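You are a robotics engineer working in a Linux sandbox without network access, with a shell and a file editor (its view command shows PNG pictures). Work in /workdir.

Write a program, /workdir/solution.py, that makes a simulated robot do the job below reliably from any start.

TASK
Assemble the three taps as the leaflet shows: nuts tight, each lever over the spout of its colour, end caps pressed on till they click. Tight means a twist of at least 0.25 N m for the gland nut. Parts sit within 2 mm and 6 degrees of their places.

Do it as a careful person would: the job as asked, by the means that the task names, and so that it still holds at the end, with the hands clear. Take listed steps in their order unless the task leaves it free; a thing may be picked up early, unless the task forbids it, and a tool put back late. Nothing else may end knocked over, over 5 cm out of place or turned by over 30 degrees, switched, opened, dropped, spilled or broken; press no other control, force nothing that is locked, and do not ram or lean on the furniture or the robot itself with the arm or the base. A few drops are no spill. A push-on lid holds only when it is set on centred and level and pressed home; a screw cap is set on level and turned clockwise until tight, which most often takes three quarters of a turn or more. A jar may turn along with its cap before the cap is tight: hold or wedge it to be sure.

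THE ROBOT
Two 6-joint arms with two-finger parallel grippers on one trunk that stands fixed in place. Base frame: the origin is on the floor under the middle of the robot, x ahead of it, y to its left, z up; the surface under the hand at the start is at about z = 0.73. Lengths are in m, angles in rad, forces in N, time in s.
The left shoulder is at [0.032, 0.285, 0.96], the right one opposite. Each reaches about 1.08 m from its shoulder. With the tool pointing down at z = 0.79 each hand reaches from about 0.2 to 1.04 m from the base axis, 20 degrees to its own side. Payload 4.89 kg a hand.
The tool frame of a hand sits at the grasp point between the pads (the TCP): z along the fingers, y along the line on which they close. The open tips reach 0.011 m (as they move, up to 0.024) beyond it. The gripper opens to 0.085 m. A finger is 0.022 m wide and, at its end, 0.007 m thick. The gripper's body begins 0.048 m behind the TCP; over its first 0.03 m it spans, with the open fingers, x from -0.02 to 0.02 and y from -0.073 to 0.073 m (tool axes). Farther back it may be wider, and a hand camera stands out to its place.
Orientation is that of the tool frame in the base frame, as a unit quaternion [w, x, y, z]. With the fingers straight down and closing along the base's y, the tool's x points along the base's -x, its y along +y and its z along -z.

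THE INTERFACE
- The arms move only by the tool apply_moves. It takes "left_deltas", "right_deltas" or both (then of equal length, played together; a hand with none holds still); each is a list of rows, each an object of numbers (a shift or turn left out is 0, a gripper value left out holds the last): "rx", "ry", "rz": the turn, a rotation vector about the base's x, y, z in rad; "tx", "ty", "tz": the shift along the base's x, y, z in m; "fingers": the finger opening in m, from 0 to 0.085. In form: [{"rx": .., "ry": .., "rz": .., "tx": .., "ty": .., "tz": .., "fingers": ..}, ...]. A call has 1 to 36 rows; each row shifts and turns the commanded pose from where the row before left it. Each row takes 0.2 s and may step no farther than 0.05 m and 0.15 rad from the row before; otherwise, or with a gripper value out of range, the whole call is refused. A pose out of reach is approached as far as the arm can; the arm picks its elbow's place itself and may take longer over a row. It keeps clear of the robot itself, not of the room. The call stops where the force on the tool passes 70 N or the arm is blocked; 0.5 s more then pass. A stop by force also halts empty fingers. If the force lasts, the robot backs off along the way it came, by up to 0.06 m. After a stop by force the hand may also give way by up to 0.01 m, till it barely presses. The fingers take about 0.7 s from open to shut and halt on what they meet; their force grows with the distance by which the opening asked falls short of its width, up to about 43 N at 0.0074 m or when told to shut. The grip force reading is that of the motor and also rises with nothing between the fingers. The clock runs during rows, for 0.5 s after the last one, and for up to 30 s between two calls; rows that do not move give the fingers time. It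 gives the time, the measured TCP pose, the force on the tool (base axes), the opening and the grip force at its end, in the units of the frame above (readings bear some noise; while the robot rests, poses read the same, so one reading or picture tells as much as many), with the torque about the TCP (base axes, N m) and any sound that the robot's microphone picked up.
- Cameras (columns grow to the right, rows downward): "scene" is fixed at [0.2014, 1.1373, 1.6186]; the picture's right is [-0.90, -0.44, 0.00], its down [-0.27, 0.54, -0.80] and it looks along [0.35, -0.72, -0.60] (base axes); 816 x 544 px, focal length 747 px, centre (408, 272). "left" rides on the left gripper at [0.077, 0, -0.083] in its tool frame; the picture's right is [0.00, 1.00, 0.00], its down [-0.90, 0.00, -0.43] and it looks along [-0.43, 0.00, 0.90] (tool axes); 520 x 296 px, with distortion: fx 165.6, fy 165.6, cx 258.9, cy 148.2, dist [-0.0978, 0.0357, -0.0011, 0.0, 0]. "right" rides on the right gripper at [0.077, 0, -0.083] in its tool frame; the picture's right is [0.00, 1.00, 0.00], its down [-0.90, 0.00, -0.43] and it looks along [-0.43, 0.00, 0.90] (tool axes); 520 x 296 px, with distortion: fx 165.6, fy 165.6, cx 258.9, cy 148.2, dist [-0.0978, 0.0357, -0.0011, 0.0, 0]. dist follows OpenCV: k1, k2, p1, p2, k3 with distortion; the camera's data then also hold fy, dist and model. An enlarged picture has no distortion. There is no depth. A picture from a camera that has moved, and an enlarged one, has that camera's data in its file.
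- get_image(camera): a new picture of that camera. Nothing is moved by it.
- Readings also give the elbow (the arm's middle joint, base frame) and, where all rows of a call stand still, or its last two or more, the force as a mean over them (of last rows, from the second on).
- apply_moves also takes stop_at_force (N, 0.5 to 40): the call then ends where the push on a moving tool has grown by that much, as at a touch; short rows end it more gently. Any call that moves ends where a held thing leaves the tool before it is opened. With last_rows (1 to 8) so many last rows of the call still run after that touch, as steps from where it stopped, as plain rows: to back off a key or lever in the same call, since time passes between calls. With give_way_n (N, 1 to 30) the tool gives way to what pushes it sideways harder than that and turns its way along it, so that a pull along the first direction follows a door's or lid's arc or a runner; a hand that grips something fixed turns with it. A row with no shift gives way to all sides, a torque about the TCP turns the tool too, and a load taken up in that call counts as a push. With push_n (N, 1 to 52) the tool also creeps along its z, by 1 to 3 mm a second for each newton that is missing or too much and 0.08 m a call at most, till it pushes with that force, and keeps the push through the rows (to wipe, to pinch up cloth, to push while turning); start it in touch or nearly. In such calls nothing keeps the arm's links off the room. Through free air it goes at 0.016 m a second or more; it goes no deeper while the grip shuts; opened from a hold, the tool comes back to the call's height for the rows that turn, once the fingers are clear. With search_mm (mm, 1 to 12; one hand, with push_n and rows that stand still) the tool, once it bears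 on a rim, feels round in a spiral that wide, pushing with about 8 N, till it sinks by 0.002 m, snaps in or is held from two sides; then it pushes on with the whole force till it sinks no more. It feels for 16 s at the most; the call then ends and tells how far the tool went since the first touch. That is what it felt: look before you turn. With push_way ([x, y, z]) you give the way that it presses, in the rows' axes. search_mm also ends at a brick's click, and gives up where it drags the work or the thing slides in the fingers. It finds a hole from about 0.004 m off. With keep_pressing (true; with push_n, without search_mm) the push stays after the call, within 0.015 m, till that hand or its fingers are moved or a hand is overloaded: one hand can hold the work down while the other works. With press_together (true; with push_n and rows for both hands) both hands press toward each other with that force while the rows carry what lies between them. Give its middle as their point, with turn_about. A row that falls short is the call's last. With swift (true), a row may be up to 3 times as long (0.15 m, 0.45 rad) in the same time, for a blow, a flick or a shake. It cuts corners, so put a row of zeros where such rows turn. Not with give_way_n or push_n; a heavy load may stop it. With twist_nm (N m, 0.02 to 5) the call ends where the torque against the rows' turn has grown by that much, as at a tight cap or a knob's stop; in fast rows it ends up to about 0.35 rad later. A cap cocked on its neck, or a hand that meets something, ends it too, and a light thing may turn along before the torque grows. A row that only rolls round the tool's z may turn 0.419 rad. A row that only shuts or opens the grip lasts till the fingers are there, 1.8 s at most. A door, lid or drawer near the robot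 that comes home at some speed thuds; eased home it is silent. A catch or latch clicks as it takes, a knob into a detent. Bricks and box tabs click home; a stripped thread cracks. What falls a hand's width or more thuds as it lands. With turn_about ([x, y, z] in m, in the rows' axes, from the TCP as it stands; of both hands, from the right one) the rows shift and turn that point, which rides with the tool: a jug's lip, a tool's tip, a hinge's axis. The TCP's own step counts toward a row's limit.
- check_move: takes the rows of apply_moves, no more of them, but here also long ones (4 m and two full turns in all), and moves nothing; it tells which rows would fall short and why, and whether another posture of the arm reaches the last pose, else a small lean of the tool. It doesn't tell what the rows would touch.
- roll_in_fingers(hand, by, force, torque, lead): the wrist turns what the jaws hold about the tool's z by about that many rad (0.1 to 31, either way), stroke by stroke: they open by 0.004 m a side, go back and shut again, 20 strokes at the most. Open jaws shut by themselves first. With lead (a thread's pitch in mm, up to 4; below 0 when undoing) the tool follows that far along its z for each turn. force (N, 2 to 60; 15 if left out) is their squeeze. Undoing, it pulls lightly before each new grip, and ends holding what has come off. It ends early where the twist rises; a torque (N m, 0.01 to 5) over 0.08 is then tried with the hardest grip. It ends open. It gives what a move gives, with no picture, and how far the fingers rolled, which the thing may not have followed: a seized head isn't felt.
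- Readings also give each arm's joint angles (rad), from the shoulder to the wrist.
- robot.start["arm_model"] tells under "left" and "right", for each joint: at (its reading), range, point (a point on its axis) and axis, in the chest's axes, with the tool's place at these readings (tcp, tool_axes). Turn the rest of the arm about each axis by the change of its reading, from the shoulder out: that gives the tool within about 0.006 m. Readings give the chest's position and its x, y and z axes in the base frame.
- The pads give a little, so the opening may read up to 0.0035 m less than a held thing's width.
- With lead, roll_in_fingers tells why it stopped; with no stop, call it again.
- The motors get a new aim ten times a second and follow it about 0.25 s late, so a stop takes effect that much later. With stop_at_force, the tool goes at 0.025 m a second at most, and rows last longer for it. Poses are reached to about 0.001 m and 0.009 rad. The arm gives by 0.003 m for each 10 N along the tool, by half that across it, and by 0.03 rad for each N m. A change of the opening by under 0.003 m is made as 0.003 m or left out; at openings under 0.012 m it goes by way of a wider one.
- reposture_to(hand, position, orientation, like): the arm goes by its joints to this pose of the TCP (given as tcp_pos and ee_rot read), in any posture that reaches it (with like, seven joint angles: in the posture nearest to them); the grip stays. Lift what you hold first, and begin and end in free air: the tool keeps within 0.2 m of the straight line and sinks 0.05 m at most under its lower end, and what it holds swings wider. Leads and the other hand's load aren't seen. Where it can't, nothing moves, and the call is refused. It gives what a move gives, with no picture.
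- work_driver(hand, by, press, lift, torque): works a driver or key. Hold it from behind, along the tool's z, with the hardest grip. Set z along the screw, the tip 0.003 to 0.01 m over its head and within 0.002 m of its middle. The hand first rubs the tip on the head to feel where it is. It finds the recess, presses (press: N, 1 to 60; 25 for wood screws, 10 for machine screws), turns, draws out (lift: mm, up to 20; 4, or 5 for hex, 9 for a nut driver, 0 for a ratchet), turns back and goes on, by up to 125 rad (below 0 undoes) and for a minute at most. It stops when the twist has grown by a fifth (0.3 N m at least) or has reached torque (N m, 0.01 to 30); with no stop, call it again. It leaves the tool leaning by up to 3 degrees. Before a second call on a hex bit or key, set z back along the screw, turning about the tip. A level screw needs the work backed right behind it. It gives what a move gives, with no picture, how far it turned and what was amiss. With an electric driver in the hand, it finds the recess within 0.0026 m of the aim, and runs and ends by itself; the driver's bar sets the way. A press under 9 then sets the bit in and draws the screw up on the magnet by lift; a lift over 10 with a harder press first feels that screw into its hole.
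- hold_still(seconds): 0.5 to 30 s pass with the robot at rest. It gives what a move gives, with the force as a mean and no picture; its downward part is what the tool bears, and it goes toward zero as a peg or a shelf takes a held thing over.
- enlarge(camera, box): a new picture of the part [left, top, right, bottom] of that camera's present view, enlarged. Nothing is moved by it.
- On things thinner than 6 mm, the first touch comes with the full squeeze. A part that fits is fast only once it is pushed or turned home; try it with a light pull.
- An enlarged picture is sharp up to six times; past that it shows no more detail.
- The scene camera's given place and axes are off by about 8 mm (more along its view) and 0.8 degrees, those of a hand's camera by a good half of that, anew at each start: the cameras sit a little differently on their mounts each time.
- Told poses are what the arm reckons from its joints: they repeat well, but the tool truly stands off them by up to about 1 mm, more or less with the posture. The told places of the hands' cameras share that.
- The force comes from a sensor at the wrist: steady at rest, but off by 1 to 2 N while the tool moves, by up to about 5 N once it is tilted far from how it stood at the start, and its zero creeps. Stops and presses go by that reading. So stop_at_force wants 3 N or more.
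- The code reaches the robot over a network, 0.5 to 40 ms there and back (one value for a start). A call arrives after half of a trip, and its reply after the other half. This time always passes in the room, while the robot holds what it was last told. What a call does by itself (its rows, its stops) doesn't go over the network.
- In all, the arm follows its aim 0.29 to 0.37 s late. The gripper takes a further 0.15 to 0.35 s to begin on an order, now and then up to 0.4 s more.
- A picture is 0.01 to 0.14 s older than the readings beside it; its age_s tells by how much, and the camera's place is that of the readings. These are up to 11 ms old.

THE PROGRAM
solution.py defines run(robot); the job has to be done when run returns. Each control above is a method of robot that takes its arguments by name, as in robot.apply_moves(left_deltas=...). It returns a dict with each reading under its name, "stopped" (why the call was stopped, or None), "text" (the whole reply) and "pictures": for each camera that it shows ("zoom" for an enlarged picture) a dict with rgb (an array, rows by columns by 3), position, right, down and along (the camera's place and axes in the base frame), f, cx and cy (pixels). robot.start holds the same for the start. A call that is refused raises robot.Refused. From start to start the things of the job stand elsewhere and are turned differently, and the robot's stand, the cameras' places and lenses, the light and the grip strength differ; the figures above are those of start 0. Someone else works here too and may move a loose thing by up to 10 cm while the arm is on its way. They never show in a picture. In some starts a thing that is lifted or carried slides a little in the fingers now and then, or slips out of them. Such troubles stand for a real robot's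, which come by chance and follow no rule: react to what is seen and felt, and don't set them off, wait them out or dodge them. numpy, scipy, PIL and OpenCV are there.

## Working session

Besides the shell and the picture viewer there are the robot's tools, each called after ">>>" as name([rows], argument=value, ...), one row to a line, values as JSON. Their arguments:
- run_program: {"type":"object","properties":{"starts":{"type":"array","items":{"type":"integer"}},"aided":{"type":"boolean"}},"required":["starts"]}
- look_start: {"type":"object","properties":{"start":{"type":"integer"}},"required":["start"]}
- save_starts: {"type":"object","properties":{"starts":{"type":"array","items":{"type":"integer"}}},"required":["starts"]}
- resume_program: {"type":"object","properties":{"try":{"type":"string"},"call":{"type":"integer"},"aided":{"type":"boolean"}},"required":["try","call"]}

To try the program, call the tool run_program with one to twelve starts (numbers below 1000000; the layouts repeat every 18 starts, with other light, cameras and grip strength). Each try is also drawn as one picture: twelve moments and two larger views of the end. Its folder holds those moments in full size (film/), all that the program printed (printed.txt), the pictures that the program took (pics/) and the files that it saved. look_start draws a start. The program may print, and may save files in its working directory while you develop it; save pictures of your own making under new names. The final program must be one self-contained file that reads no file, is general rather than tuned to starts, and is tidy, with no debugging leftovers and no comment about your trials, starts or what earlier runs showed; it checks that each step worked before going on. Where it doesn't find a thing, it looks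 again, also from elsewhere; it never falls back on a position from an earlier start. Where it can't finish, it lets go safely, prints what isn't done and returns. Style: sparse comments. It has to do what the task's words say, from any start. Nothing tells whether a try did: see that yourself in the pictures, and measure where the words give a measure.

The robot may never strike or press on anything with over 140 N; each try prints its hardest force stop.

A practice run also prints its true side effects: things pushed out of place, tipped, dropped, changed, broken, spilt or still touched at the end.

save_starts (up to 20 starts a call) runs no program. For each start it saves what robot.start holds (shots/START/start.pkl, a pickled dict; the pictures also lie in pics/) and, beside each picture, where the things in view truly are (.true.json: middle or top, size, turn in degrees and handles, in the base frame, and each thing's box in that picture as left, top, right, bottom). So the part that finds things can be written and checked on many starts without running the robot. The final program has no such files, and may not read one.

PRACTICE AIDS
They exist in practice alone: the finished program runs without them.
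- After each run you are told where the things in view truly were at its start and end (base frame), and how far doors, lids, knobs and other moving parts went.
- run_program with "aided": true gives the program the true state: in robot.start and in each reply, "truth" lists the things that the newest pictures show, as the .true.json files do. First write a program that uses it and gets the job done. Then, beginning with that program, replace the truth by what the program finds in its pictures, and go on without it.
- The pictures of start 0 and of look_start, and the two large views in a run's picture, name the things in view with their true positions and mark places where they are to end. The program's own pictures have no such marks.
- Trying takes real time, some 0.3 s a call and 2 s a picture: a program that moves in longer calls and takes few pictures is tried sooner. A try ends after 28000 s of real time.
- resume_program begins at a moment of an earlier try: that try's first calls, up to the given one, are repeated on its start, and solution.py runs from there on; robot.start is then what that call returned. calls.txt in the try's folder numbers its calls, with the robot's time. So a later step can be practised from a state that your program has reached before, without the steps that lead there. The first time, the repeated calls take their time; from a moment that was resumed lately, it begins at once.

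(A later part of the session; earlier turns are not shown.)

```bash
cd /workdir && cat src/10_geometry.py; python3 - <<'E'
import ast,re,collections
src=open('/workdir/dev/lib.py').read(); t=ast.parse(src)
words=collections.Counter(re.findall(r'\w+',src))
for n in ast.walk(t):
    if isinstance(n,(ast.FunctionDef,ast.ClassDef)) and words[n.name]<2: print('unused',n.name)
    if isinstance(n,ast.Name) and isinstance(n.ctx,ast.Store) and words[n.id]<2: print('unused name',n.id)
    if isinstance(n,ast.Attribute) and isinstance(n.ctx,ast.Store) and len(re.findall(r'\.%s\b'%n.attr,src))<2: print('unused attr',n.attr)
    if isinstance(n,ast.FunctionDef):
        used={x.id for x in ast.walk(n) if isinstance(x,ast.Name) and isinstance(x.ctx,ast.Load)}
        for a in n.args.args:
            if a.arg not in used and a.arg!='self': print('unused arg',n.name,a.arg)
        for x in ast.walk(n):
            if isinstance(x,ast.Name) and isinstance(x.ctx,ast.Store) and x.id not in used and x.id!='_': print('unused local',n.name,x.id)
    if isinstance(n,(ast.Import,ast.ImportFrom)):
        for a in n.names:
            if words[a.asname or a.name]<2: print('unused import',a.name)
E
grep -n "#" dev/lib.py | cut -c1-170
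```

```text
import contextlib
import functools
import itertools
import math
import re
from collections import namedtuple

import cv2
import numpy as np
from scipy.optimize import least_squares
from scipy.spatial import KDTree
from scipy.spatial.transform import Rotation

MM = 0.001
DEG = math.pi / 180
UP = np.array([0.0, 0.0, 1.0])


class Trouble(Exception):
    """A step did not work."""


class Missing(Trouble):
    """A thing has to be looked for, round the points that follow the message or else everywhere."""


# ---------------------------------------------------------------- poses (4 x 4)

def pose(place=(0, 0, 0), axes=None):
    T = np.eye(4)
    T[:3, 3] = place
    if axes is not None:
        T[:3, :3] = axes
    return T


def turn(vector):
    return cv2.Rodrigues(np.array(vector, float))[0]


def turn_vector(axes):
    return Rotation.from_matrix(axes[:3, :3]).as_rotvec()


def spin(angle):
    return turn([0, 0, angle])


def carry(T, points):
    return np.asarray(points, float) @ T[:3, :3].T + T[:3, 3]


def shifted(T, by):
    return pose(T[:3, 3] + by, T[:3, :3])


def turned(T, axes, about):
    return pose(about + axes @ (T[:3, 3] - about), axes @ T[:3, :3])


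def along(angle):
    return np.array([math.cos(angle), math.sin(angle), 0.0])


def heading(vector):
    return math.atan2(vector[1], vector[0])


def wrapped(angle, period=2 * math.pi):
    return (angle + period / 2) % period - period / 2


def between(a, b):
    return math.atan2(np.linalg.norm(np.cross(a, b)), a @ b)


def aligning(a, b):
    """The shortest turn that takes direction a to direction b."""
    axis = np.cross(a, b)
    return turn(axis * between(a, b) / max(np.linalg.norm(axis), 1e-12))


def apart(a, b):
    return math.hypot(a[0] - b[0], a[1] - b[1])


def downward(facing, lean=0.0):
    """Tool axes: the camera looks out along `facing`, and the fingers lean that way by `lean`."""
    return spin(facing) @ turn([0, -lean, 0]) @ np.diag([-1.0, 1.0, -1.0])


def frame(y, z):
    """Axes with this y, and with z as near to the given one as that allows."""
    x = np.cross(y, z)
    x, y = x / np.linalg.norm(x), y / np.linalg.norm(y)
    return np.array([x, y, np.cross(x, y)]).T


def facing_of(tool):
    return heading(-tool[:3, 0])


def inverse(T):
    return np.linalg.inv(T)

unused run
unused name UPTURNED
27:# ---------------------------------------------------------------- poses (4 x 4)
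107:# ---------------------------------------------------------------- pictures and edge fitting
335:# ---------------------------------------------------------------- the things' shapes (given in mm)
432:# Each part has its origin in the middle of its foot; the lever's is under its socket, with the handle along -y.
447:# A housing's origin is in the middle of its rim, with the slots along x and the spout along -y.
450:# The bar's origin is that of its middle housing; its blocks are the plate, pipe, brackets, housings and spouts.
463:# ---------------------------------------------------------------- the parts
528:        if abs(T[2, 2]) < 0.7 and kind not in BRASS:  # a mere straight edge fits as well further along
554:        return self.score > 0.85 and self.kind is not CAPS  # the hole in a larger part passes for an end cap
567:            return not brass  # chrome may mirror the mat
611:# ---------------------------------------------------------------- searching from above
862:# ---------------------------------------------------------------- one arm with its camera
877:        # Furniture may stand beside the bench, so the wrist keeps to a lane a little wider than the mat.
1111:# ---------------------------------------------------------------- what is known of the bench
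1224:                part.score = min(part.score, 0.27 + part.score / 2)  # the bar's own edges fit nearly as well
1226:                part.score = 0.4 + 0.6 * part.score  # its chrome mirrors the mat
1237:                part.score += 0.15  # seen aslant, a standing one also passes for a lying one
1298:# ---------------------------------------------------------------- grasps and places
1429:    for relief in (0, 0.3, 0.55) if flat and kind is not CARTRIDGES else (0,):  # a flat part falls level by itself
1469:# ---------------------------------------------------------------- the job
1471:TWISTS = (0.4, 0.4, 0.4, 0.4, 0.34, 0.34, 0.3, 0.3)  # the later ones are for pads that slip on the nut
1476:CALIBRATION_POSES = (  # facing, lean, ahead, aside, height
1495:    # ------------------------------------------------------------ getting about
1549:    # ------------------------------------------------------------ looking round
1702:    # ------------------------------------------------------------ taking and setting down
1879:    # ------------------------------------------------------------ moving the bar
1919:    # ------------------------------------------------------------ fitting
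2057:            arm.swing(T[:3, 3], 4.5 * DEG, 0.15)  # the nut will take it back through the play of its slots
2066:    # ------------------------------------------------------------ the whole job
```

```bash
cd /workdir && python3 - <<'E'
p='/workdir/src/10_geometry.py'; s=open(p).read()
s='''"""Assembles three taps: cartridges, sealing rings, gland nuts, collars, levers and end caps, in this order.

Things are found by fitting their edges to enlarged pictures from the hand cameras. Each part is measured where it
lies, in the hand and on its seat; what is dropped or moved is looked for again.
"""
'''+s
open(p,'w').write(s)
E
dev/build.sh dev/trace.py; rm -rf /tmp/src_046; cp -r src /tmp/src_046; du -sh runs; df -h /workdir | tail -1
```

```text
13G	runs
/dev/vda        252G   14G   68G  17% /
```

```bash
cd /workdir && ls && cat dev/build.sh && wc solution.py src/*.py && ls runs | tail -8 && python -c "import ast;ast.parse(open('solution.py').read());print('ok')"
```

```text
__pycache__
dev
pics
runs
shots
solution.py
src
start0
#!/bin/bash
# build.sh [extra dev files...] : concatenates src (+ extras) into solution.py
cd /workdir; cat src/*.py > dev/lib.py; cat dev/lib.py "$@" > solution.py; python3 -m py_compile solution.py
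  2219  13510 111208 solution.py
   110    356   2613 src/10_geometry.py
   228   1351  10919 src/20_vision.py
   127   1038   7353 src/30_shapes.py
   400   2544  19719 src/35_parts.py
   248   1385  11831 src/40_arm.py
   358   2384  18904 src/50_bench.py
   669   3575  33510 src/60_job.py
  4359  26143 216057 total
044_start330
044_start331
045_start342
045_start343
045_start344
045_start345
045_start346
045_start347
ok
```

```bash
cd /workdir && dev/build.sh && wc solution.py && grep -n '#' solution.py | head -60; grep -nE 'open\(|pickle|import |print\(|truth' solution.py
```

```text
  2140  12633 104849 solution.py
32:# ---------------------------------------------------------------- poses (4 x 4)
112:# ---------------------------------------------------------------- pictures and edge fitting
340:# ---------------------------------------------------------------- the things' shapes (given in mm)
437:# Each part has its origin in the middle of its foot; the lever's is under its socket, with the handle along -y.
452:# A housing's origin is in the middle of its rim, with the slots along x and the spout along -y.
455:# The bar's origin is that of its middle housing; its blocks are the plate, pipe, brackets, housings and spouts.
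468:# ---------------------------------------------------------------- the parts
533:        if abs(T[2, 2]) < 0.7 and kind not in BRASS:  # a mere straight edge fits as well further along
559:        return self.score > 0.85 and self.kind is not CAPS  # the hole in a larger part passes for an end cap
572:            return not brass  # chrome may mirror the mat
616:# ---------------------------------------------------------------- searching from above
867:# ---------------------------------------------------------------- one arm with its camera
882:        # Furniture may stand beside the bench, so the wrist keeps to a lane a little wider than the mat.
1116:# ---------------------------------------------------------------- what is known of the bench
1229:                part.score = min(part.score, 0.27 + part.score / 2)  # the bar's own edges fit nearly as well
1231:                part.score = 0.4 + 0.6 * part.score  # its chrome mirrors the mat
1242:                part.score += 0.15  # seen aslant, a standing one also passes for a lying one
1303:# ---------------------------------------------------------------- grasps and places
1434:    for relief in (0, 0.3, 0.55) if flat and kind is not CARTRIDGES else (0,):  # a flat part falls level by itself
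1474:# ---------------------------------------------------------------- the job
1476:TWISTS = (0.4, 0.4, 0.4, 0.4, 0.34, 0.34, 0.3, 0.3)  # the later ones are for pads that slip on the nut
1481:CALIBRATION_POSES = (  # facing, lean, ahead, aside, height
1500:    # ------------------------------------------------------------ getting about
1554:    # ------------------------------------------------------------ looking round
1707:    # ------------------------------------------------------------ taking and setting down
1884:    # ------------------------------------------------------------ moving the bar
1924:    # ------------------------------------------------------------ fitting
2062:            arm.swing(T[:3, 3], 4.5 * DEG, 0.15)  # the nut will take it back through the play of its slots
2071:    # ------------------------------------------------------------ the whole job
6:import contextlib
7:import functools
8:import itertools
9:import math
10:import re
11:from collections import namedtuple
13:import cv2
14:import numpy as np
15:from scipy.optimize import least_squares
16:from scipy.spatial import KDTree
17:from scipy.spatial.transform import Rotation
2102:        print(f"Tap {index + 1}: {trouble.args[0]}.")
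2118:            print("The bar with the taps was not found.")
2132:                print(f"Not done on tap {index + 1}: {', '.join(kind.name for kind in KINDS[stage:])}.")
```

```bash
cd /workdir && cat src/60_job.py
```

```text
# ---------------------------------------------------------------- the job

TWISTS = (0.4, 0.4, 0.4, 0.4, 0.34, 0.34, 0.3, 0.3)  # the later ones are for pads that slip on the nut
RING_SQUEEZE = 0.025
LEVER_PLAY = 10 * DEG
ATTEMPTS = 14
CORNERS = np.array([(-1, -1), (1, -1), (1, 1), (-1, 1)])
CALIBRATION_POSES = (  # facing, lean, ahead, aside, height
    (0, 0, 0.05, 0, 0.10), (1.3, 0, 0.02, 0, 0.09), (2.6, 0, 0.04, 0, 0.09), (0.6, 0, 0, 0.09, 0.12),
    (0, 0, 0.03, 0, 0.22), (-0.6, 0, 0, -0.09, 0.12), (-1.3, 0, 0.02, 0, 0.09), (-2.6, 0, 0.04, 0, 0.09),
    (0, -0.4, 0, 0, 0.12), (0, 0.5, -0.04, 0, 0.12))

Errand = namedtuple("Errand", "arm grasp release tilt")


class Job:
    """The worker is the arm nearer to the bar; the helper passes it what lies beyond its reach."""

    def __init__(self, robot):
        readings = dict(robot.start)
        self.troubles = (Trouble, robot.Refused, ValueError)
        self.bench = Bench(rough_mat(robot.start["pictures"]["scene"]))
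        self.arms = [Arm(robot, readings, side, self.bench.mat) for side in ("left", "right")]
        self.worker, self.helper = self.arms
        self.surveys = 0

    # ------------------------------------------------------------ getting about

    def park(self, arm):
        """Draws the hand back along its lane, and then aside, close to the robot."""
        if not arm.parked:
            self.travel(arm, arm.gate, alone=False)
            arm.go(arm.rest)
            arm.parked = True

    def travel(self, arm, goal, opening=None, alone=True):
        """Takes the hand to the goal, over whatever stands between."""
        if alone:
            self.park(self.arms[arm is self.arms[0]])
        if arm.parked:
            arm.go(arm.gate)
            arm.parked = False
        room, start = Room(self.bench), arm.tool
        boxes = arm.bulk(max(arm.opening, opening or 0))
        best = None
        for rise in (None, 0, 0.02, 0.04, 0.07, 0.1, 0.14, 0.18):
            route = [goal]
            if rise is not None:
                level = max(start[2, 3], goal[2, 3]) + rise
                route = [arm.within_reach(shifted(T, (level - T[2, 3]) * UP)) for T in (start, goal)] + route
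            elif apart(start[:3, 3], goal[:3, 3]) > 0.12 and min(start[2, 3], goal[2, 3]) < RIM_TOP + 0.06:
                continue
            margin = min(room.clearance(T, boxes) for T in arm.course(route, 0.015)[len(route) // 2])
            if best is None or margin > best[0] + MM:
                best = margin, route
            if margin > 0.018:
                break
        arm.follow(best[1], opening)

    def carry_low(self, arm, goal):
        """Brings the held part as near to the goal as it gets close over the bench, whence it would not fall far."""
        room, boxes = Room(self.bench), arm.bulk(arm.opening)
        start = arm.within_reach(shifted(arm.tool, max(0, 0.04 - room.under(arm.tool, boxes)) * UP))
        end = shifted(goal, (start - goal)[2, 3] * UP)
        length = apart(start[:3, 3], end[:3, 3])
        for short in np.arange(0.06, length - 0.04, 0.025):
            route = [start, shifted(end, (start - end)[:3, 3] * short / length)]
            if arm.reaches(*route) and all(room.clearance(T, boxes) > 0.017 for T in arm.course(route, 0.015)[1]):
                arm.follow(route)
                break

    def free(self, arm, tool, gap=0.012):
        return Room(self.bench).clearance(tool, arm.bulk(arm.opening)) > gap and arm.reaches(tool)

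    def look(self, arm, point, radius):
        view = arm.look(point, radius)
        if self.bench.taps:
            view.hiders.append((BAR, self.bench.bar))
        return view

    # ------------------------------------------------------------ looking round

    def overlook(self, points, arms, attempt=0):
        """Pictures from well above these points, each by the nearest of the arms; each attempt faces another way."""
        views = []
        for arm in arms[::-1]:
            for point in points:
                if arm is not min(arms, key=lambda other: apart(other.base, point)):
                    continue
                facing = 0.4 * arm.outward(point) + (0, 0.7, -0.7)[attempt % 3]
                ideal = pose([*point[:2] + 0.04 * along(facing)[:2], TABLE + 0.25], downward(facing))
                shifts = [[0, aside, 0] - back * along(arm.outward(point))
                          for back in np.arange(0, 0.3, 0.02) for aside in (0, 0.05, -0.05, 0.1, -0.1)]
                nearby = (shifted(ideal, shift) for shift in sorted(shifts, key=np.linalg.norm))
                tool = next((T for T in nearby if self.free(arm, T, 0.05)), None)
                if tool is not None:
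                    self.travel(arm, tool, None if arm.load else 0.085)
                    views.append(self.look(arm, point, 0.125))
        return views

    def tiles(self, margin):
        mat = self.bench.mat
        across, lengthwise = mat.half + [-0.02, 0.02] + margin
        columns = np.linspace(-lengthwise, lengthwise, 2 + int(2 * lengthwise / 0.25))
        rows = np.linspace(-across, across + 0.02, 2 + int(2 * across / 0.2))
        return carry(mat.T, [(x, y, 0) for k, y in enumerate(columns) for x in rows[::(-1) ** k]])

    def calibrate(self, arm, marks):
        """Corrects the camera's mount by marks, (shape, pose) each, seen from all round; gives their places."""
        fit = MountFit(marks, arm.mount)
        middle = fit.places.mean(0)
        for facing, lean, ahead, aside, height in CALIBRATION_POSES:
            facing += arm.outward(middle)
            place = middle + spin(facing) @ [ahead, aside, height]
            place[2] = max(place[2], TABLE + 0.13)
            tool = arm.within_reach(pose(place, downward(facing, lean)))
            if self.free(arm, tool, 0.025):
                self.travel(arm, tool)
                fit.add([(index, arm.look(place, 0.04)) for index, place in enumerate(fit.places)
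                         if arm.sees(arm.tool, place, 0.02)])
        if not fit.holds():
            raise Missing(f"the {arm.side} camera could not be checked")
        arm.mount[:], arm.calibrated = fit.mount, True
        return fit.places

    def survey(self):
        """Finds the bar, the mat, the leaflet and the parts; later surveys look wider."""
        bench, attempt = self.bench, self.surveys
        self.surveys += 1
        views = self.overlook(self.tiles(min(0.06 * attempt, 0.12)), self.arms, attempt)
        if not self.worker.calibrated:
            if not bench.find_bar(views):
                raise Missing("the bar is not to be seen")
            self.worker, self.helper = sorted(
                self.arms, key=lambda arm: max(apart(arm.base, tap[:3, 3]) for tap in bench.taps))
            bench.set_taps(self.calibrate(self.worker, [(HOUSING, tap) for tap in bench.taps]))
        if not bench.colours:
            bench.read_colours(self.overlook([tap[:3, 3] for tap in bench.taps], [self.worker], attempt))
        if not self.helper.calibrated:
            bench.survey_floor(views)
            bench.note_parts([view for view in views if view.mount is self.helper.mount])
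            marks = [part for part in bench.parts if not part.kind.keyed and part.score > 0.75 and part.tilt < 3 * DEG
                     and abs(bench.mat.beyond(part.middle)) > 0.025]
            for part in sorted(marks, key=lambda part: abs(apart(self.helper.base, part.middle) - 0.6))[:3]:
                with contextlib.suppress(Missing):
                    self.calibrate(self.helper, [(part.kind.shape, bench.mat.rests(part.kind, part.T)[0])])
                    break
        for view in views:
            view.remount(view.mount)
        bench.survey_floor(views)
        bench.note_parts(views)

    def search(self, point, attempt):
        """Looks again for parts round this point."""
        arms = [self.worker] if apart(self.worker.base, point) < 0.9 else self.arms
        spots = [np.r_[point[:2] + corner * [0.07, 0.05], MAT_TOP] for corner in CORNERS]
        self.bench.note_parts(self.overlook(spots, arms, attempt))

    def two_views(self, arm, point, radius, last, opening=None):
        """Close pictures of the point from one side, and then from the pose `last`."""
        asides = (shifted(last, spin(facing_of(last)) @ [ahead, aside, up]) for up in (0.01, 0.04, 0.08)
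                  for ahead, aside in ((0.06, 0), (0.03, 0.06), (0.03, -0.06), (0, 0.07), (0, -0.07)))
        asides = (T for T in asides if arm.sees(T, point, 0.01) and not self.bench.hides(point, arm.eye(T)))
        views = []
        for tool in [*itertools.islice((T for T in asides if self.free(arm, T, 0.02)), 1), last]:
            self.travel(arm, tool, opening)
            views.append(self.look(arm, point, radius))
        return views

    def inspect(self, arm, part, grasp):
        """Measures the part, ending over it."""
        views = self.two_views(arm, part.middle, part.kind.size + 0.018, above(grasp, part), grasp.opening)
        seen = measure(part, views, self.bench)
        self.bench.parts.remove(part)
        if seen is None:
            self.bench.doubted.append(part)
            raise Missing(f"the {part.kind.name} is not where it was", part.middle)
        self.bench.parts.append(seen)
        return seen

    def sight_tap(self, index, tool):
        """Measures the tap's place from near this pose of the tool, past what the hand holds."""
        arm, bench = self.worker, self.bench
        stack, tap = STACKS[bench.stages[index]], bench.taps[index]
        top = tap[:3, 3] + 0.015 * UP * (bench.stages[index] > 0)

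        def in_sight(T):
            points, _ = stack.edges(tap, arm.eye(T))
            return arm.sees(T, top, 0.015) * np.mean(unhidden(points, arm.eye(T), arm.hiders(T)))

        poses = [arm.within_reach(shifted(tool, spin(facing_of(tool)) @ [ahead, aside, up])) for up in (0.04, 0.07)
                 for ahead, aside in ((0, 0), (0.035, 0), (0.065, 0), (0.02, 0.05), (0.02, -0.05))]
        clear = [T for T in poses if self.free(arm, T)]
        self.travel(arm, max(clear, key=lambda T: min(in_sight(T), 0.85), default=poses[0]))
        T, score = locate(stack, [tap], [self.look(arm, top, 0.04)], 0.012, [0.02, 0.02, 0.0003, 0.001, 0.001, 0.03])
        if score < 0.33:
            return False
        moved = (T - tap)[:3, 3] * [1, 1, 0]
        bench.taps[index] = shifted(tap, moved)
        return np.linalg.norm(moved) < 0.004

    def find_bar_again(self):
        bench = self.bench
        for spread in (0.08, 0.15):
            near = carry(bench.bar, [(*corner * spread, MAT_TOP - RIM_TOP) for corner in CORNERS])
            if bench.find_bar(self.overlook(near, [self.worker])):
                return
        raise Trouble("the bar is not where it was")

    def on_tap(self, index, views):
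        """The tap's next part, if the views show it there and no longer show what it covers."""
        tap, stage = self.bench.taps[index], self.bench.stages[index]
        kind, stack = KINDS[stage], STACKS[stage]
        below, _ = locate(stack, [tap], views, 0.003, [0.002, 0.002, 0.001, 0.001, 0.001, 0.05])
        for view in views:
            view.hiders.append((stack, tap))
        play = [0.001, 0.001, 0.004, 0.03, 0.03, 0.1]
        guesses = [tap @ pose(height * UP) for height in np.arange(kind.seat, entry(kind), 0.004)]
        low, high = (Part(kind, locate(kind.shape, some, views, 0.005, play)[0], views)
                     for some in (guesses[:1], guesses[1:]))
        part = high if high.score > low.score + 0.05 else low
        for view in views:
            view.hiders.pop()
        there = part.score > 0.6 and apart(part.T[:3, 3], tap[:3, 3]) < 0.005
        return part if there and showing_through(stack, below, views, (kind.shape, part.T)) < 0.38 else None

    def examine_tap(self, index):
        arm, tap = self.worker, self.bench.taps[index]
        kind = KINDS[self.bench.stages[index]]
        top = carry(tap, (kind.seat + kind.height) * UP)
        tool = arm.within_reach(pose(tap[:3, 3] + 0.105 * UP, downward(arm.outward(top))))
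        return self.on_tap(index, self.two_views(arm, top, kind.size + 0.025, tool, 0.07))

    # ------------------------------------------------------------ taking and setting down

    def pick(self, arm, part, grasp, rise=0.012):
        kind, hover = part.kind, above(grasp, part)
        self.travel(arm, hover, grasp.opening)
        self.bench.failed_grasps.append(grasp.tool)
        if abs(arm.opening - grasp.opening) > 0.003:
            arm.grip(grasp.opening)
        if arm.go(grasp.tool, stride=0.004, stop_at_force=5):
            arm.go(arm.tool @ pose(-MM * UP))
        if pad_cover(kind, part.T, arm.tool) > 2 * MM:
            arm.grip(RING_SQUEEZE if kind is RINGS else 0)
            arm.load = Load(kind, centred(kind, inverse(arm.tool) @ part.T))
        self.bench.parts = [other for other in self.bench.parts if other is not part]
        if not arm.holds():
            self.let_go(arm, grasp.opening, hover)
            self.bench.doubted.append(part)
            raise Missing(f"the {kind.name} was missed", part.middle)
        if arm.go(shifted(arm.tool, rise * UP), stride=0.005, stop_at_force=12) and arm.holds():
            self.let_go(arm, grasp.opening, hover)
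            raise Missing(f"the {kind.name} is caught", part.middle)
        if arm.holds() and hover[2, 3] > arm.tool[2, 3]:
            arm.go(arm.within_reach(shifted(hover, 0.005 * UP)), stride=0.015)
        self.check_load(arm)
        self.bench.failed_grasps.clear()

    def let_go(self, arm, opening, then):
        arm.grip(opening)
        arm.load = None
        arm.go(arm.within_reach(then), stride=0.02)

    def check_load(self, arm):
        """Measures how the part sits between the fingers."""
        kind, held = arm.load
        if arm.holds():
            view = arm.look(carry(arm.tool @ held, kind.middle), kind.size + 0.014)
            view.hiders = view.hiders[:1]
            T, score = measure_held(kind, held, arm.opening, view)
            if score > 0.45 * kind.usual:
                arm.load = Load(kind, T)
                return
        raise Trouble(f"the {kind.name} is not in the hand as it was")

    def placing(self, arm, load, spots, tilt):
        """Where the arm can set the part down so that the worker can go on with it."""
        spots = [spot for spot in spots if apart(arm.base, spot) < 0.9]
        spots = spots[:10:2] + spots[10::2 + len(spots) // 10]
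        return next((tool for spot in spots for tool in placings(arm, load, spot, self.bench, self.worker, tilt)), None)

    def set_down(self, arm, tool):
        kind, before = arm.load
        self.travel(arm, shifted(tool, 0.03 * UP))
        self.check_load(arm)
        arm.go(shifted(tool @ before @ inverse(arm.load.T), 0.008 * UP), stride=0.01)
        arm.touch(-0.016 * UP, 4)
        T = arm.tool @ arm.load.T
        self.let_go(arm, arm.load.width + 0.013, arm.tool @ pose(-(0.03 + 0.5 * kind.height) * UP))
< truncated lines 293-355 >
...(arm.tool - start)[:3, 3] * [1, 1, 0])
        arm.go(arm.within_reach(arm.tool @ pose(-0.04 * UP)), stride=0.02)
        part.T = self.bench.mat.rests(part.kind, T)[0]
        return part

    def relocate(self, part, errand):
        """Brings the part into a better place or way of lying."""
        if not errand.grasp.opening:
            return self.drag(part, errand)
        self.pick(errand.arm, part, errand.grasp)
        spots = free_spots(self.bench, self.worker, part.kind, part.middle)
        release = self.placing(errand.arm, errand.arm.load, spots, errand.tilt)
        return self.set_down(errand.arm, errand.release if release is None else release)

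    def fetch(self, index):
        """Gets the tap's next part into the worker's hand."""
        bench = self.bench
        kind = KINDS[bench.stages[index]]
        colour = bench.colours[index] if kind is LEVERS else None
        parts = bench.loose(kind, colour)
        if not parts:
            raise Missing(f"no {colour or 'further'} {kind.name} is to be seen")
        parts.sort(key=lambda part: part.tilt + apart(self.worker.base, part.middle) + 5 * max(0, 0.8 - part.score))
        parts += bench.loose(kind, colour, 2)[len(parts):]
        part, errand = next(((part, errand) for part in parts if (errand := self.plan(part, index))), (parts[0], None))
        witnesses = set()
        for _ in range(10):
            if errand is None:
                break
            part = self.inspect(errand.arm, part, errand.grasp)
            witnesses.add(errand.arm)
            if colour not in (None, part.colour):
                raise Trouble("that lever has another colour")
            errand = self.plan(part, index)
            if errand is None or errand.arm not in witnesses:
                continue
            if errand.release is None:
                return self.pick(errand.arm, part, errand.grasp)
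            part = self.relocate(part, errand)
            witnesses.clear()
            errand = self.plan(part, index)
        part.score -= 0.1
        bench.doubted.append(part)
        raise Missing(f"the {kind.name} cannot be taken where it lies", part.middle)

    def grasp_on_tap(self, part):
        arm, kind, axes = self.worker, part.kind, part.T[:3, :3]
        closings = [side * axes[:, 0] for side in SIGNS]
        if not kind.keyed:
            closings.append(along(arm.outward(part.middle) + math.pi / 2))
        tools = [grasp_pose(part, frame(closing, -axes[:, 2]), 0, 0, self.bench.mat) for closing in closings]
        return Grasp(min(tools, key=arm.askew), kind.width + 0.013, 0, 0)

    def take_off(self, index, part):
        """Lifts a part that has stuck on its way down off the tap."""
        rise = self.bench.taps[index][2, 3] + entry(part.kind) + 0.01 - part.T[2, 3]
        self.pick(self.worker, part, self.grasp_on_tap(part), rise)

    # ------------------------------------------------------------ moving the bar

    def slide_bar(self, shift):
        """Slides the bar over the mat by one of its empty housings."""
        arm, bench = self.worker, self.bench
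        tools = [bench.taps[index] @ pose((tip_reach(0.038) - 0.032) * UP, downward(side * math.pi / 2))
                 for index in (1, 0, 2) for side in SIGNS if bench.stages[index] == 0]
        tool = next((T for T in tools if arm.reaches(T, shifted(T, shift), shifted(T, 0.06 * UP))), None)
        if tool is None:
            return
        self.travel(arm, shifted(tool, 0.06 * UP), 0.058)
        if not arm.go(tool, stride=0.004, stop_at_force=6) and abs(arm.grip(0) - 0.038) < 0.005:
            start = arm.tool[:3, 3]
            arm.go(shifted(arm.tool, shift), stride=0.003, stop_at_force=40)
            bench.set_taps([tap[:3, 3] + (arm.tool[:3, 3] - start) * [1, 1, 0] for tap in bench.taps])
        self.let_go(arm, 0.058, shifted(arm.tool, 0.07 * UP))
        bench.set_taps(self.calibrate(arm, [(STACKS[stage], tap) for stage, tap in zip(bench.stages, bench.taps)]))

    def draw_bar_near(self):
        """Draws the bar toward the worker, if that cannot get straight over each tap."""
        arm, bench = self.worker, self.bench

        def served(shift, spare):
            places = [tap[:3, 3] + shift + 0.078 * UP for tap in bench.taps]
            return all(arm.reaches(pose(place + spare * along(arm.outward(place)), downward(arm.outward(place))))
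                       for place in places)

        def clear(shift):
            points = np.vstack([carry(part.T, kind.shape.points) for kind in KINDS for part in bench.loose(kind)])
            points = carry(inverse(shifted(bench.bar, shift)), points)[:, :2]
            return not ((points > PLATE[:2, 0] - 0.006) & (points < PLATE[:2, 1] + 0.006)).all(1).any()

        if not served(np.zeros(3), 0.004):
            far = max((tap[:3, 3] for tap in bench.taps), key=lambda place: apart(arm.base, place))
            shifts = (-length * along(arm.outward(far) + angle) for length in np.arange(0.02, 0.16, 0.005)
                      for angle in (0, 0.3, -0.3, 0.6, -0.6))
            shift = next((shift for shift in shifts if served(shift, 0.02) and clear(shift)), None)
            if shift is not None:
                self.slide_bar(shift)

    # ------------------------------------------------------------ fitting

    def foot(self, index):
        """The height of the held part's foot over the tap's rim."""
        return (self.worker.tool @ self.worker.load.T)[2, 3] - self.bench.taps[index][2, 3]

    def fitting(self, index):
        tool = next(fittings(self.worker, self.worker.load, self.bench.taps[index]), None)
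        if tool is None:
            raise Trouble("the tap is out of reach")
        return tool

    def sink(self, index):
        """Presses the held part down lightly, feeling round if it sticks; tells whether it has arrived."""
        arm, kind = self.worker, self.worker.load.kind
        arm.touch((kind.seat - entry(kind) - 0.008) * UP)
        for options in ({}, {"search_mm": 3}):
            for _ in range(5):
                if not arm.holds():
                    return False
                before = self.foot(index)
                arm.push(8, **options)
                options = {}
                if self.foot(index) > before - 0.0015:
                    break
            if self.foot(index) < home(kind):
                return arm.holds()
        return False

    def lower(self, index):
        """Lowers the held part onto the tap until it is home."""
        arm = self.worker
        kind = arm.load.kind
        self.carry_low(arm, self.fitting(index))
        for _ in range(4):
            if not self.sight_tap(index, self.fitting(index)):
                self.find_bar_again()
                if not (self.sight_tap(index, self.fitting(index)) or self.sight_tap(index, self.fitting(index))):
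                    raise Trouble("the tap is not to be seen")
            self.check_load(arm)
            if between(arm.load.T[:3, 2], -UP) > 12 * DEG or pad_cover(kind, arm.load.T, np.eye(4)) < 2 * MM:
                raise Trouble(f"the {kind.name} has slid in the fingers")
            tool = self.fitting(index)
            self.travel(arm, arm.within_reach(shifted(tool, 0.02 * UP)))
            arm.settle(tool, arm.load.T[:3, 3])
            if self.sink(index):
                return
            if arm.holds():
                arm.go(shifted(arm.tool, (entry(kind) + 0.01 - self.foot(index)) * UP), stride=0.005, stop_at_force=15)
            self.check_load(arm)
        raise Trouble(f"the {kind.name} does not go home")

    def tighten(self, index, nut):
        arm = self.worker
        tool = pose([*self.bench.taps[index][:2, 3], nut[2, 3] + 0.0245], downward(facing_of(arm.tool)))
        if not arm.load:
            self.travel(arm, arm.within_reach(shifted(tool, 0.07 * UP)), NUTS.width + 0.016)
            arm.go(shifted(tool, 0.04 * UP))
            if arm.go(tool, stride=0.004, stop_at_force=5):
                raise Trouble("the fingers do not get round the gland nut")
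        elif np.hypot(*arm.load.T[:2, 3]) > 0.0025 or between(arm.tool[:3, 2], -UP) > 2 * DEG:
            arm.grip(NUTS.width + 0.016)
            arm.settle(tool, [0, 0, 0.02])
        arm.load = None
        stops = 0
        for twist in TWISTS:
            reply = arm.call("roll_in_fingers", hand=arm.side, by=25, force=25, torque=twist, lead=2)
            stops += "twist" in (reply["stopped"] or "")
            if stops == 2:
                break
        return stops > 0

    def press_cap(self, index):
        """Presses till the cap clicks, first as it is held and then with the fingertips."""
        def clicked():
            return any("snap" in sound or "click" in sound for sound in arm.sounds)

        arm = self.worker
        top = self.bench.taps[index][:3, 3] + (CAPS.seat + CAPS.height) * UP
        if arm.load:
            arm.push(26)
            self.let_go(arm, CAPS.width + 0.013, shifted(arm.tool, 0.03 * UP))
        for force in (26, 36):
            if not clicked():
                tool = pose(top + (tip_reach(0) + 0.012) * UP, downward(facing_of(arm.tool)))
                self.travel(arm, arm.within_reach(shifted(tool, 0.02 * UP)))
                arm.grip(0)
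                arm.settle(tool, tip_reach(0) * UP)
                arm.touch(-0.018 * UP)
                arm.push(force)
                arm.go(arm.within_reach(shifted(arm.tool, 0.03 * UP)))
        return clicked()

    def leave_tap(self, index):
        """Lets go of the tap's next part, and measures it on its seat."""
        arm, tap, kind = self.worker, self.bench.taps[index], KINDS[self.bench.stages[index]]
        clear = shifted(arm.tool, (tap[2, 3] + 0.095 - arm.tool[2, 3]) * UP)
        self.let_go(arm, max(arm.opening, kind.width + 0.013), clear)
        view = self.look(arm, carry(tap, (kind.seat + 0.7 * kind.height) * UP), kind.size + 0.015)
        for examine in (lambda: self.on_tap(index, [view]), lambda: self.examine_tap(index)):
            part = examine()
            if part is not None and abs(part.T[2, 3] - tap[2, 3] - kind.seat) < 0.003:
                return part
        raise Trouble(f"the {kind.name} is not seated")

    def aim_lever(self, index, lever):
        """Swings a lever that stands off its spout back, and so far beyond that it takes the spindle along."""
        def skew(part):
            return heading((inverse(tap) @ part.T)[:3, 0])

        arm, tap = self.worker, self.bench.taps[index]
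        if abs(skew(lever)) < 4 * DEG:
            return
        grasp, beyond = self.grasp_on_tap(lever), math.copysign(LEVER_PLAY, -skew(lever))
        self.travel(arm, shifted(grasp.tool, 0.03 * UP), grasp.opening)
        if not arm.go(grasp.tool, stride=0.004, stop_at_force=5):
            arm.grip(0)
            straight = facing_of(arm.tool) - skew(lever)
            for facing in (straight + beyond, straight):
                arm.swing(tap[:3, 3], wrapped(facing - facing_of(arm.tool)), 0.3)
                arm.call("hold_still", seconds=4)
        if abs(skew(self.leave_tap(index))) > 5.5 * DEG:
            raise Trouble("the lever is not over its spout")

    def mount(self, index, part):
        """Puts the next part on the tap; `part` is given where that already sits there."""
        arm, bench = self.worker, self.bench
        tap, kind = bench.taps[index], KINDS[bench.stages[index]]
        if part is None or part.T[2, 3] - tap[2, 3] > home(kind):
            if part is None:
                self.draw_bar_near()
                self.fetch(index)
            else:
                self.take_off(index, part)
            arm.sounds.clear()
            self.lower(index)
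        T = arm.tool @ arm.load.T if arm.load else part.T
        if kind is CARTRIDGES and arm.load:
            arm.swing(T[:3, 3], 4.5 * DEG, 0.15)  # the nut will take it back through the play of its slots
        fast = self.tighten(index, T) if kind is NUTS else self.press_cap(index) if kind is CAPS else True
        part = self.leave_tap(index)
        if not fast:
            raise Trouble(f"the {kind.name} is not fast")
        if kind is LEVERS:
            self.aim_lever(index, part)
        bench.stages[index] += 1

    # ------------------------------------------------------------ the whole job

    def recover(self, trouble, index, attempt):
        """Empties the hands and looks again for what went astray; gives the part if it is on the tap."""
        bench, missing = self.bench, isinstance(trouble, Missing)
        tap, places = bench.taps[index][:3, 3], list(trouble.args[1:]) if missing else []
        if missing:
            at_tap = any(apart(place, tap) < 0.02 for place in places)
        else:
            at_tap = apart(self.worker.tool[:3, 3], tap) < 0.1
        places += [self.unload(arm) for arm in self.arms if arm.load]
        thorough = attempt % 4 == 3 or missing and not places
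        part = self.examine_tap(index) if at_tap or thorough else None
        if part is None:
            if at_tap or thorough:
                bench.fallen.add(KINDS[bench.stages[index]])
            if thorough:
                del bench.doubted[:-1]
                self.survey()
            elif places or at_tap:
                self.search((places or [tap])[-1], attempt)
        return part

    def step(self, index):
        """Fits the tap's next part, in several attempts if need be."""
        trouble = None
        for attempt in range(ATTEMPTS):
            try:
                return self.mount(index, self.recover(trouble, index, attempt - 1) if trouble else None)
            except self.troubles as error:
                trouble = error
        print(f"Tap {index + 1}: {trouble.args[0]}.")
        self.empty_hands()

    def empty_hands(self):
        for arm in self.arms:
            if arm.load:
                with contextlib.suppress(*self.troubles):
                    self.unload(arm)

    def assemble(self):
        bench = self.bench
        for _ in range(4):
            with contextlib.suppress(*self.troubles):
                self.survey()
                break
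        if not bench.colours:
            print("The bar with the taps was not found.")
            return
        for stage, index in itertools.product(range(len(KINDS)), range(3)):
            if bench.stages[index] == stage:
                self.step(index)

    def finish(self):
        """Leaves the hands empty and clear, and tells what is not done."""
        self.empty_hands()
        for arm in self.arms:
            with contextlib.suppress(*self.troubles):
                self.park(arm)
        for index, stage in enumerate(self.bench.stages):
            if stage < len(KINDS):
                print(f"Not done on tap {index + 1}: {', '.join(kind.name for kind in KINDS[stage:])}.")


def run(robot):
    job = Job(robot)
    try:
        job.assemble()
    finally:
        job.finish()
```

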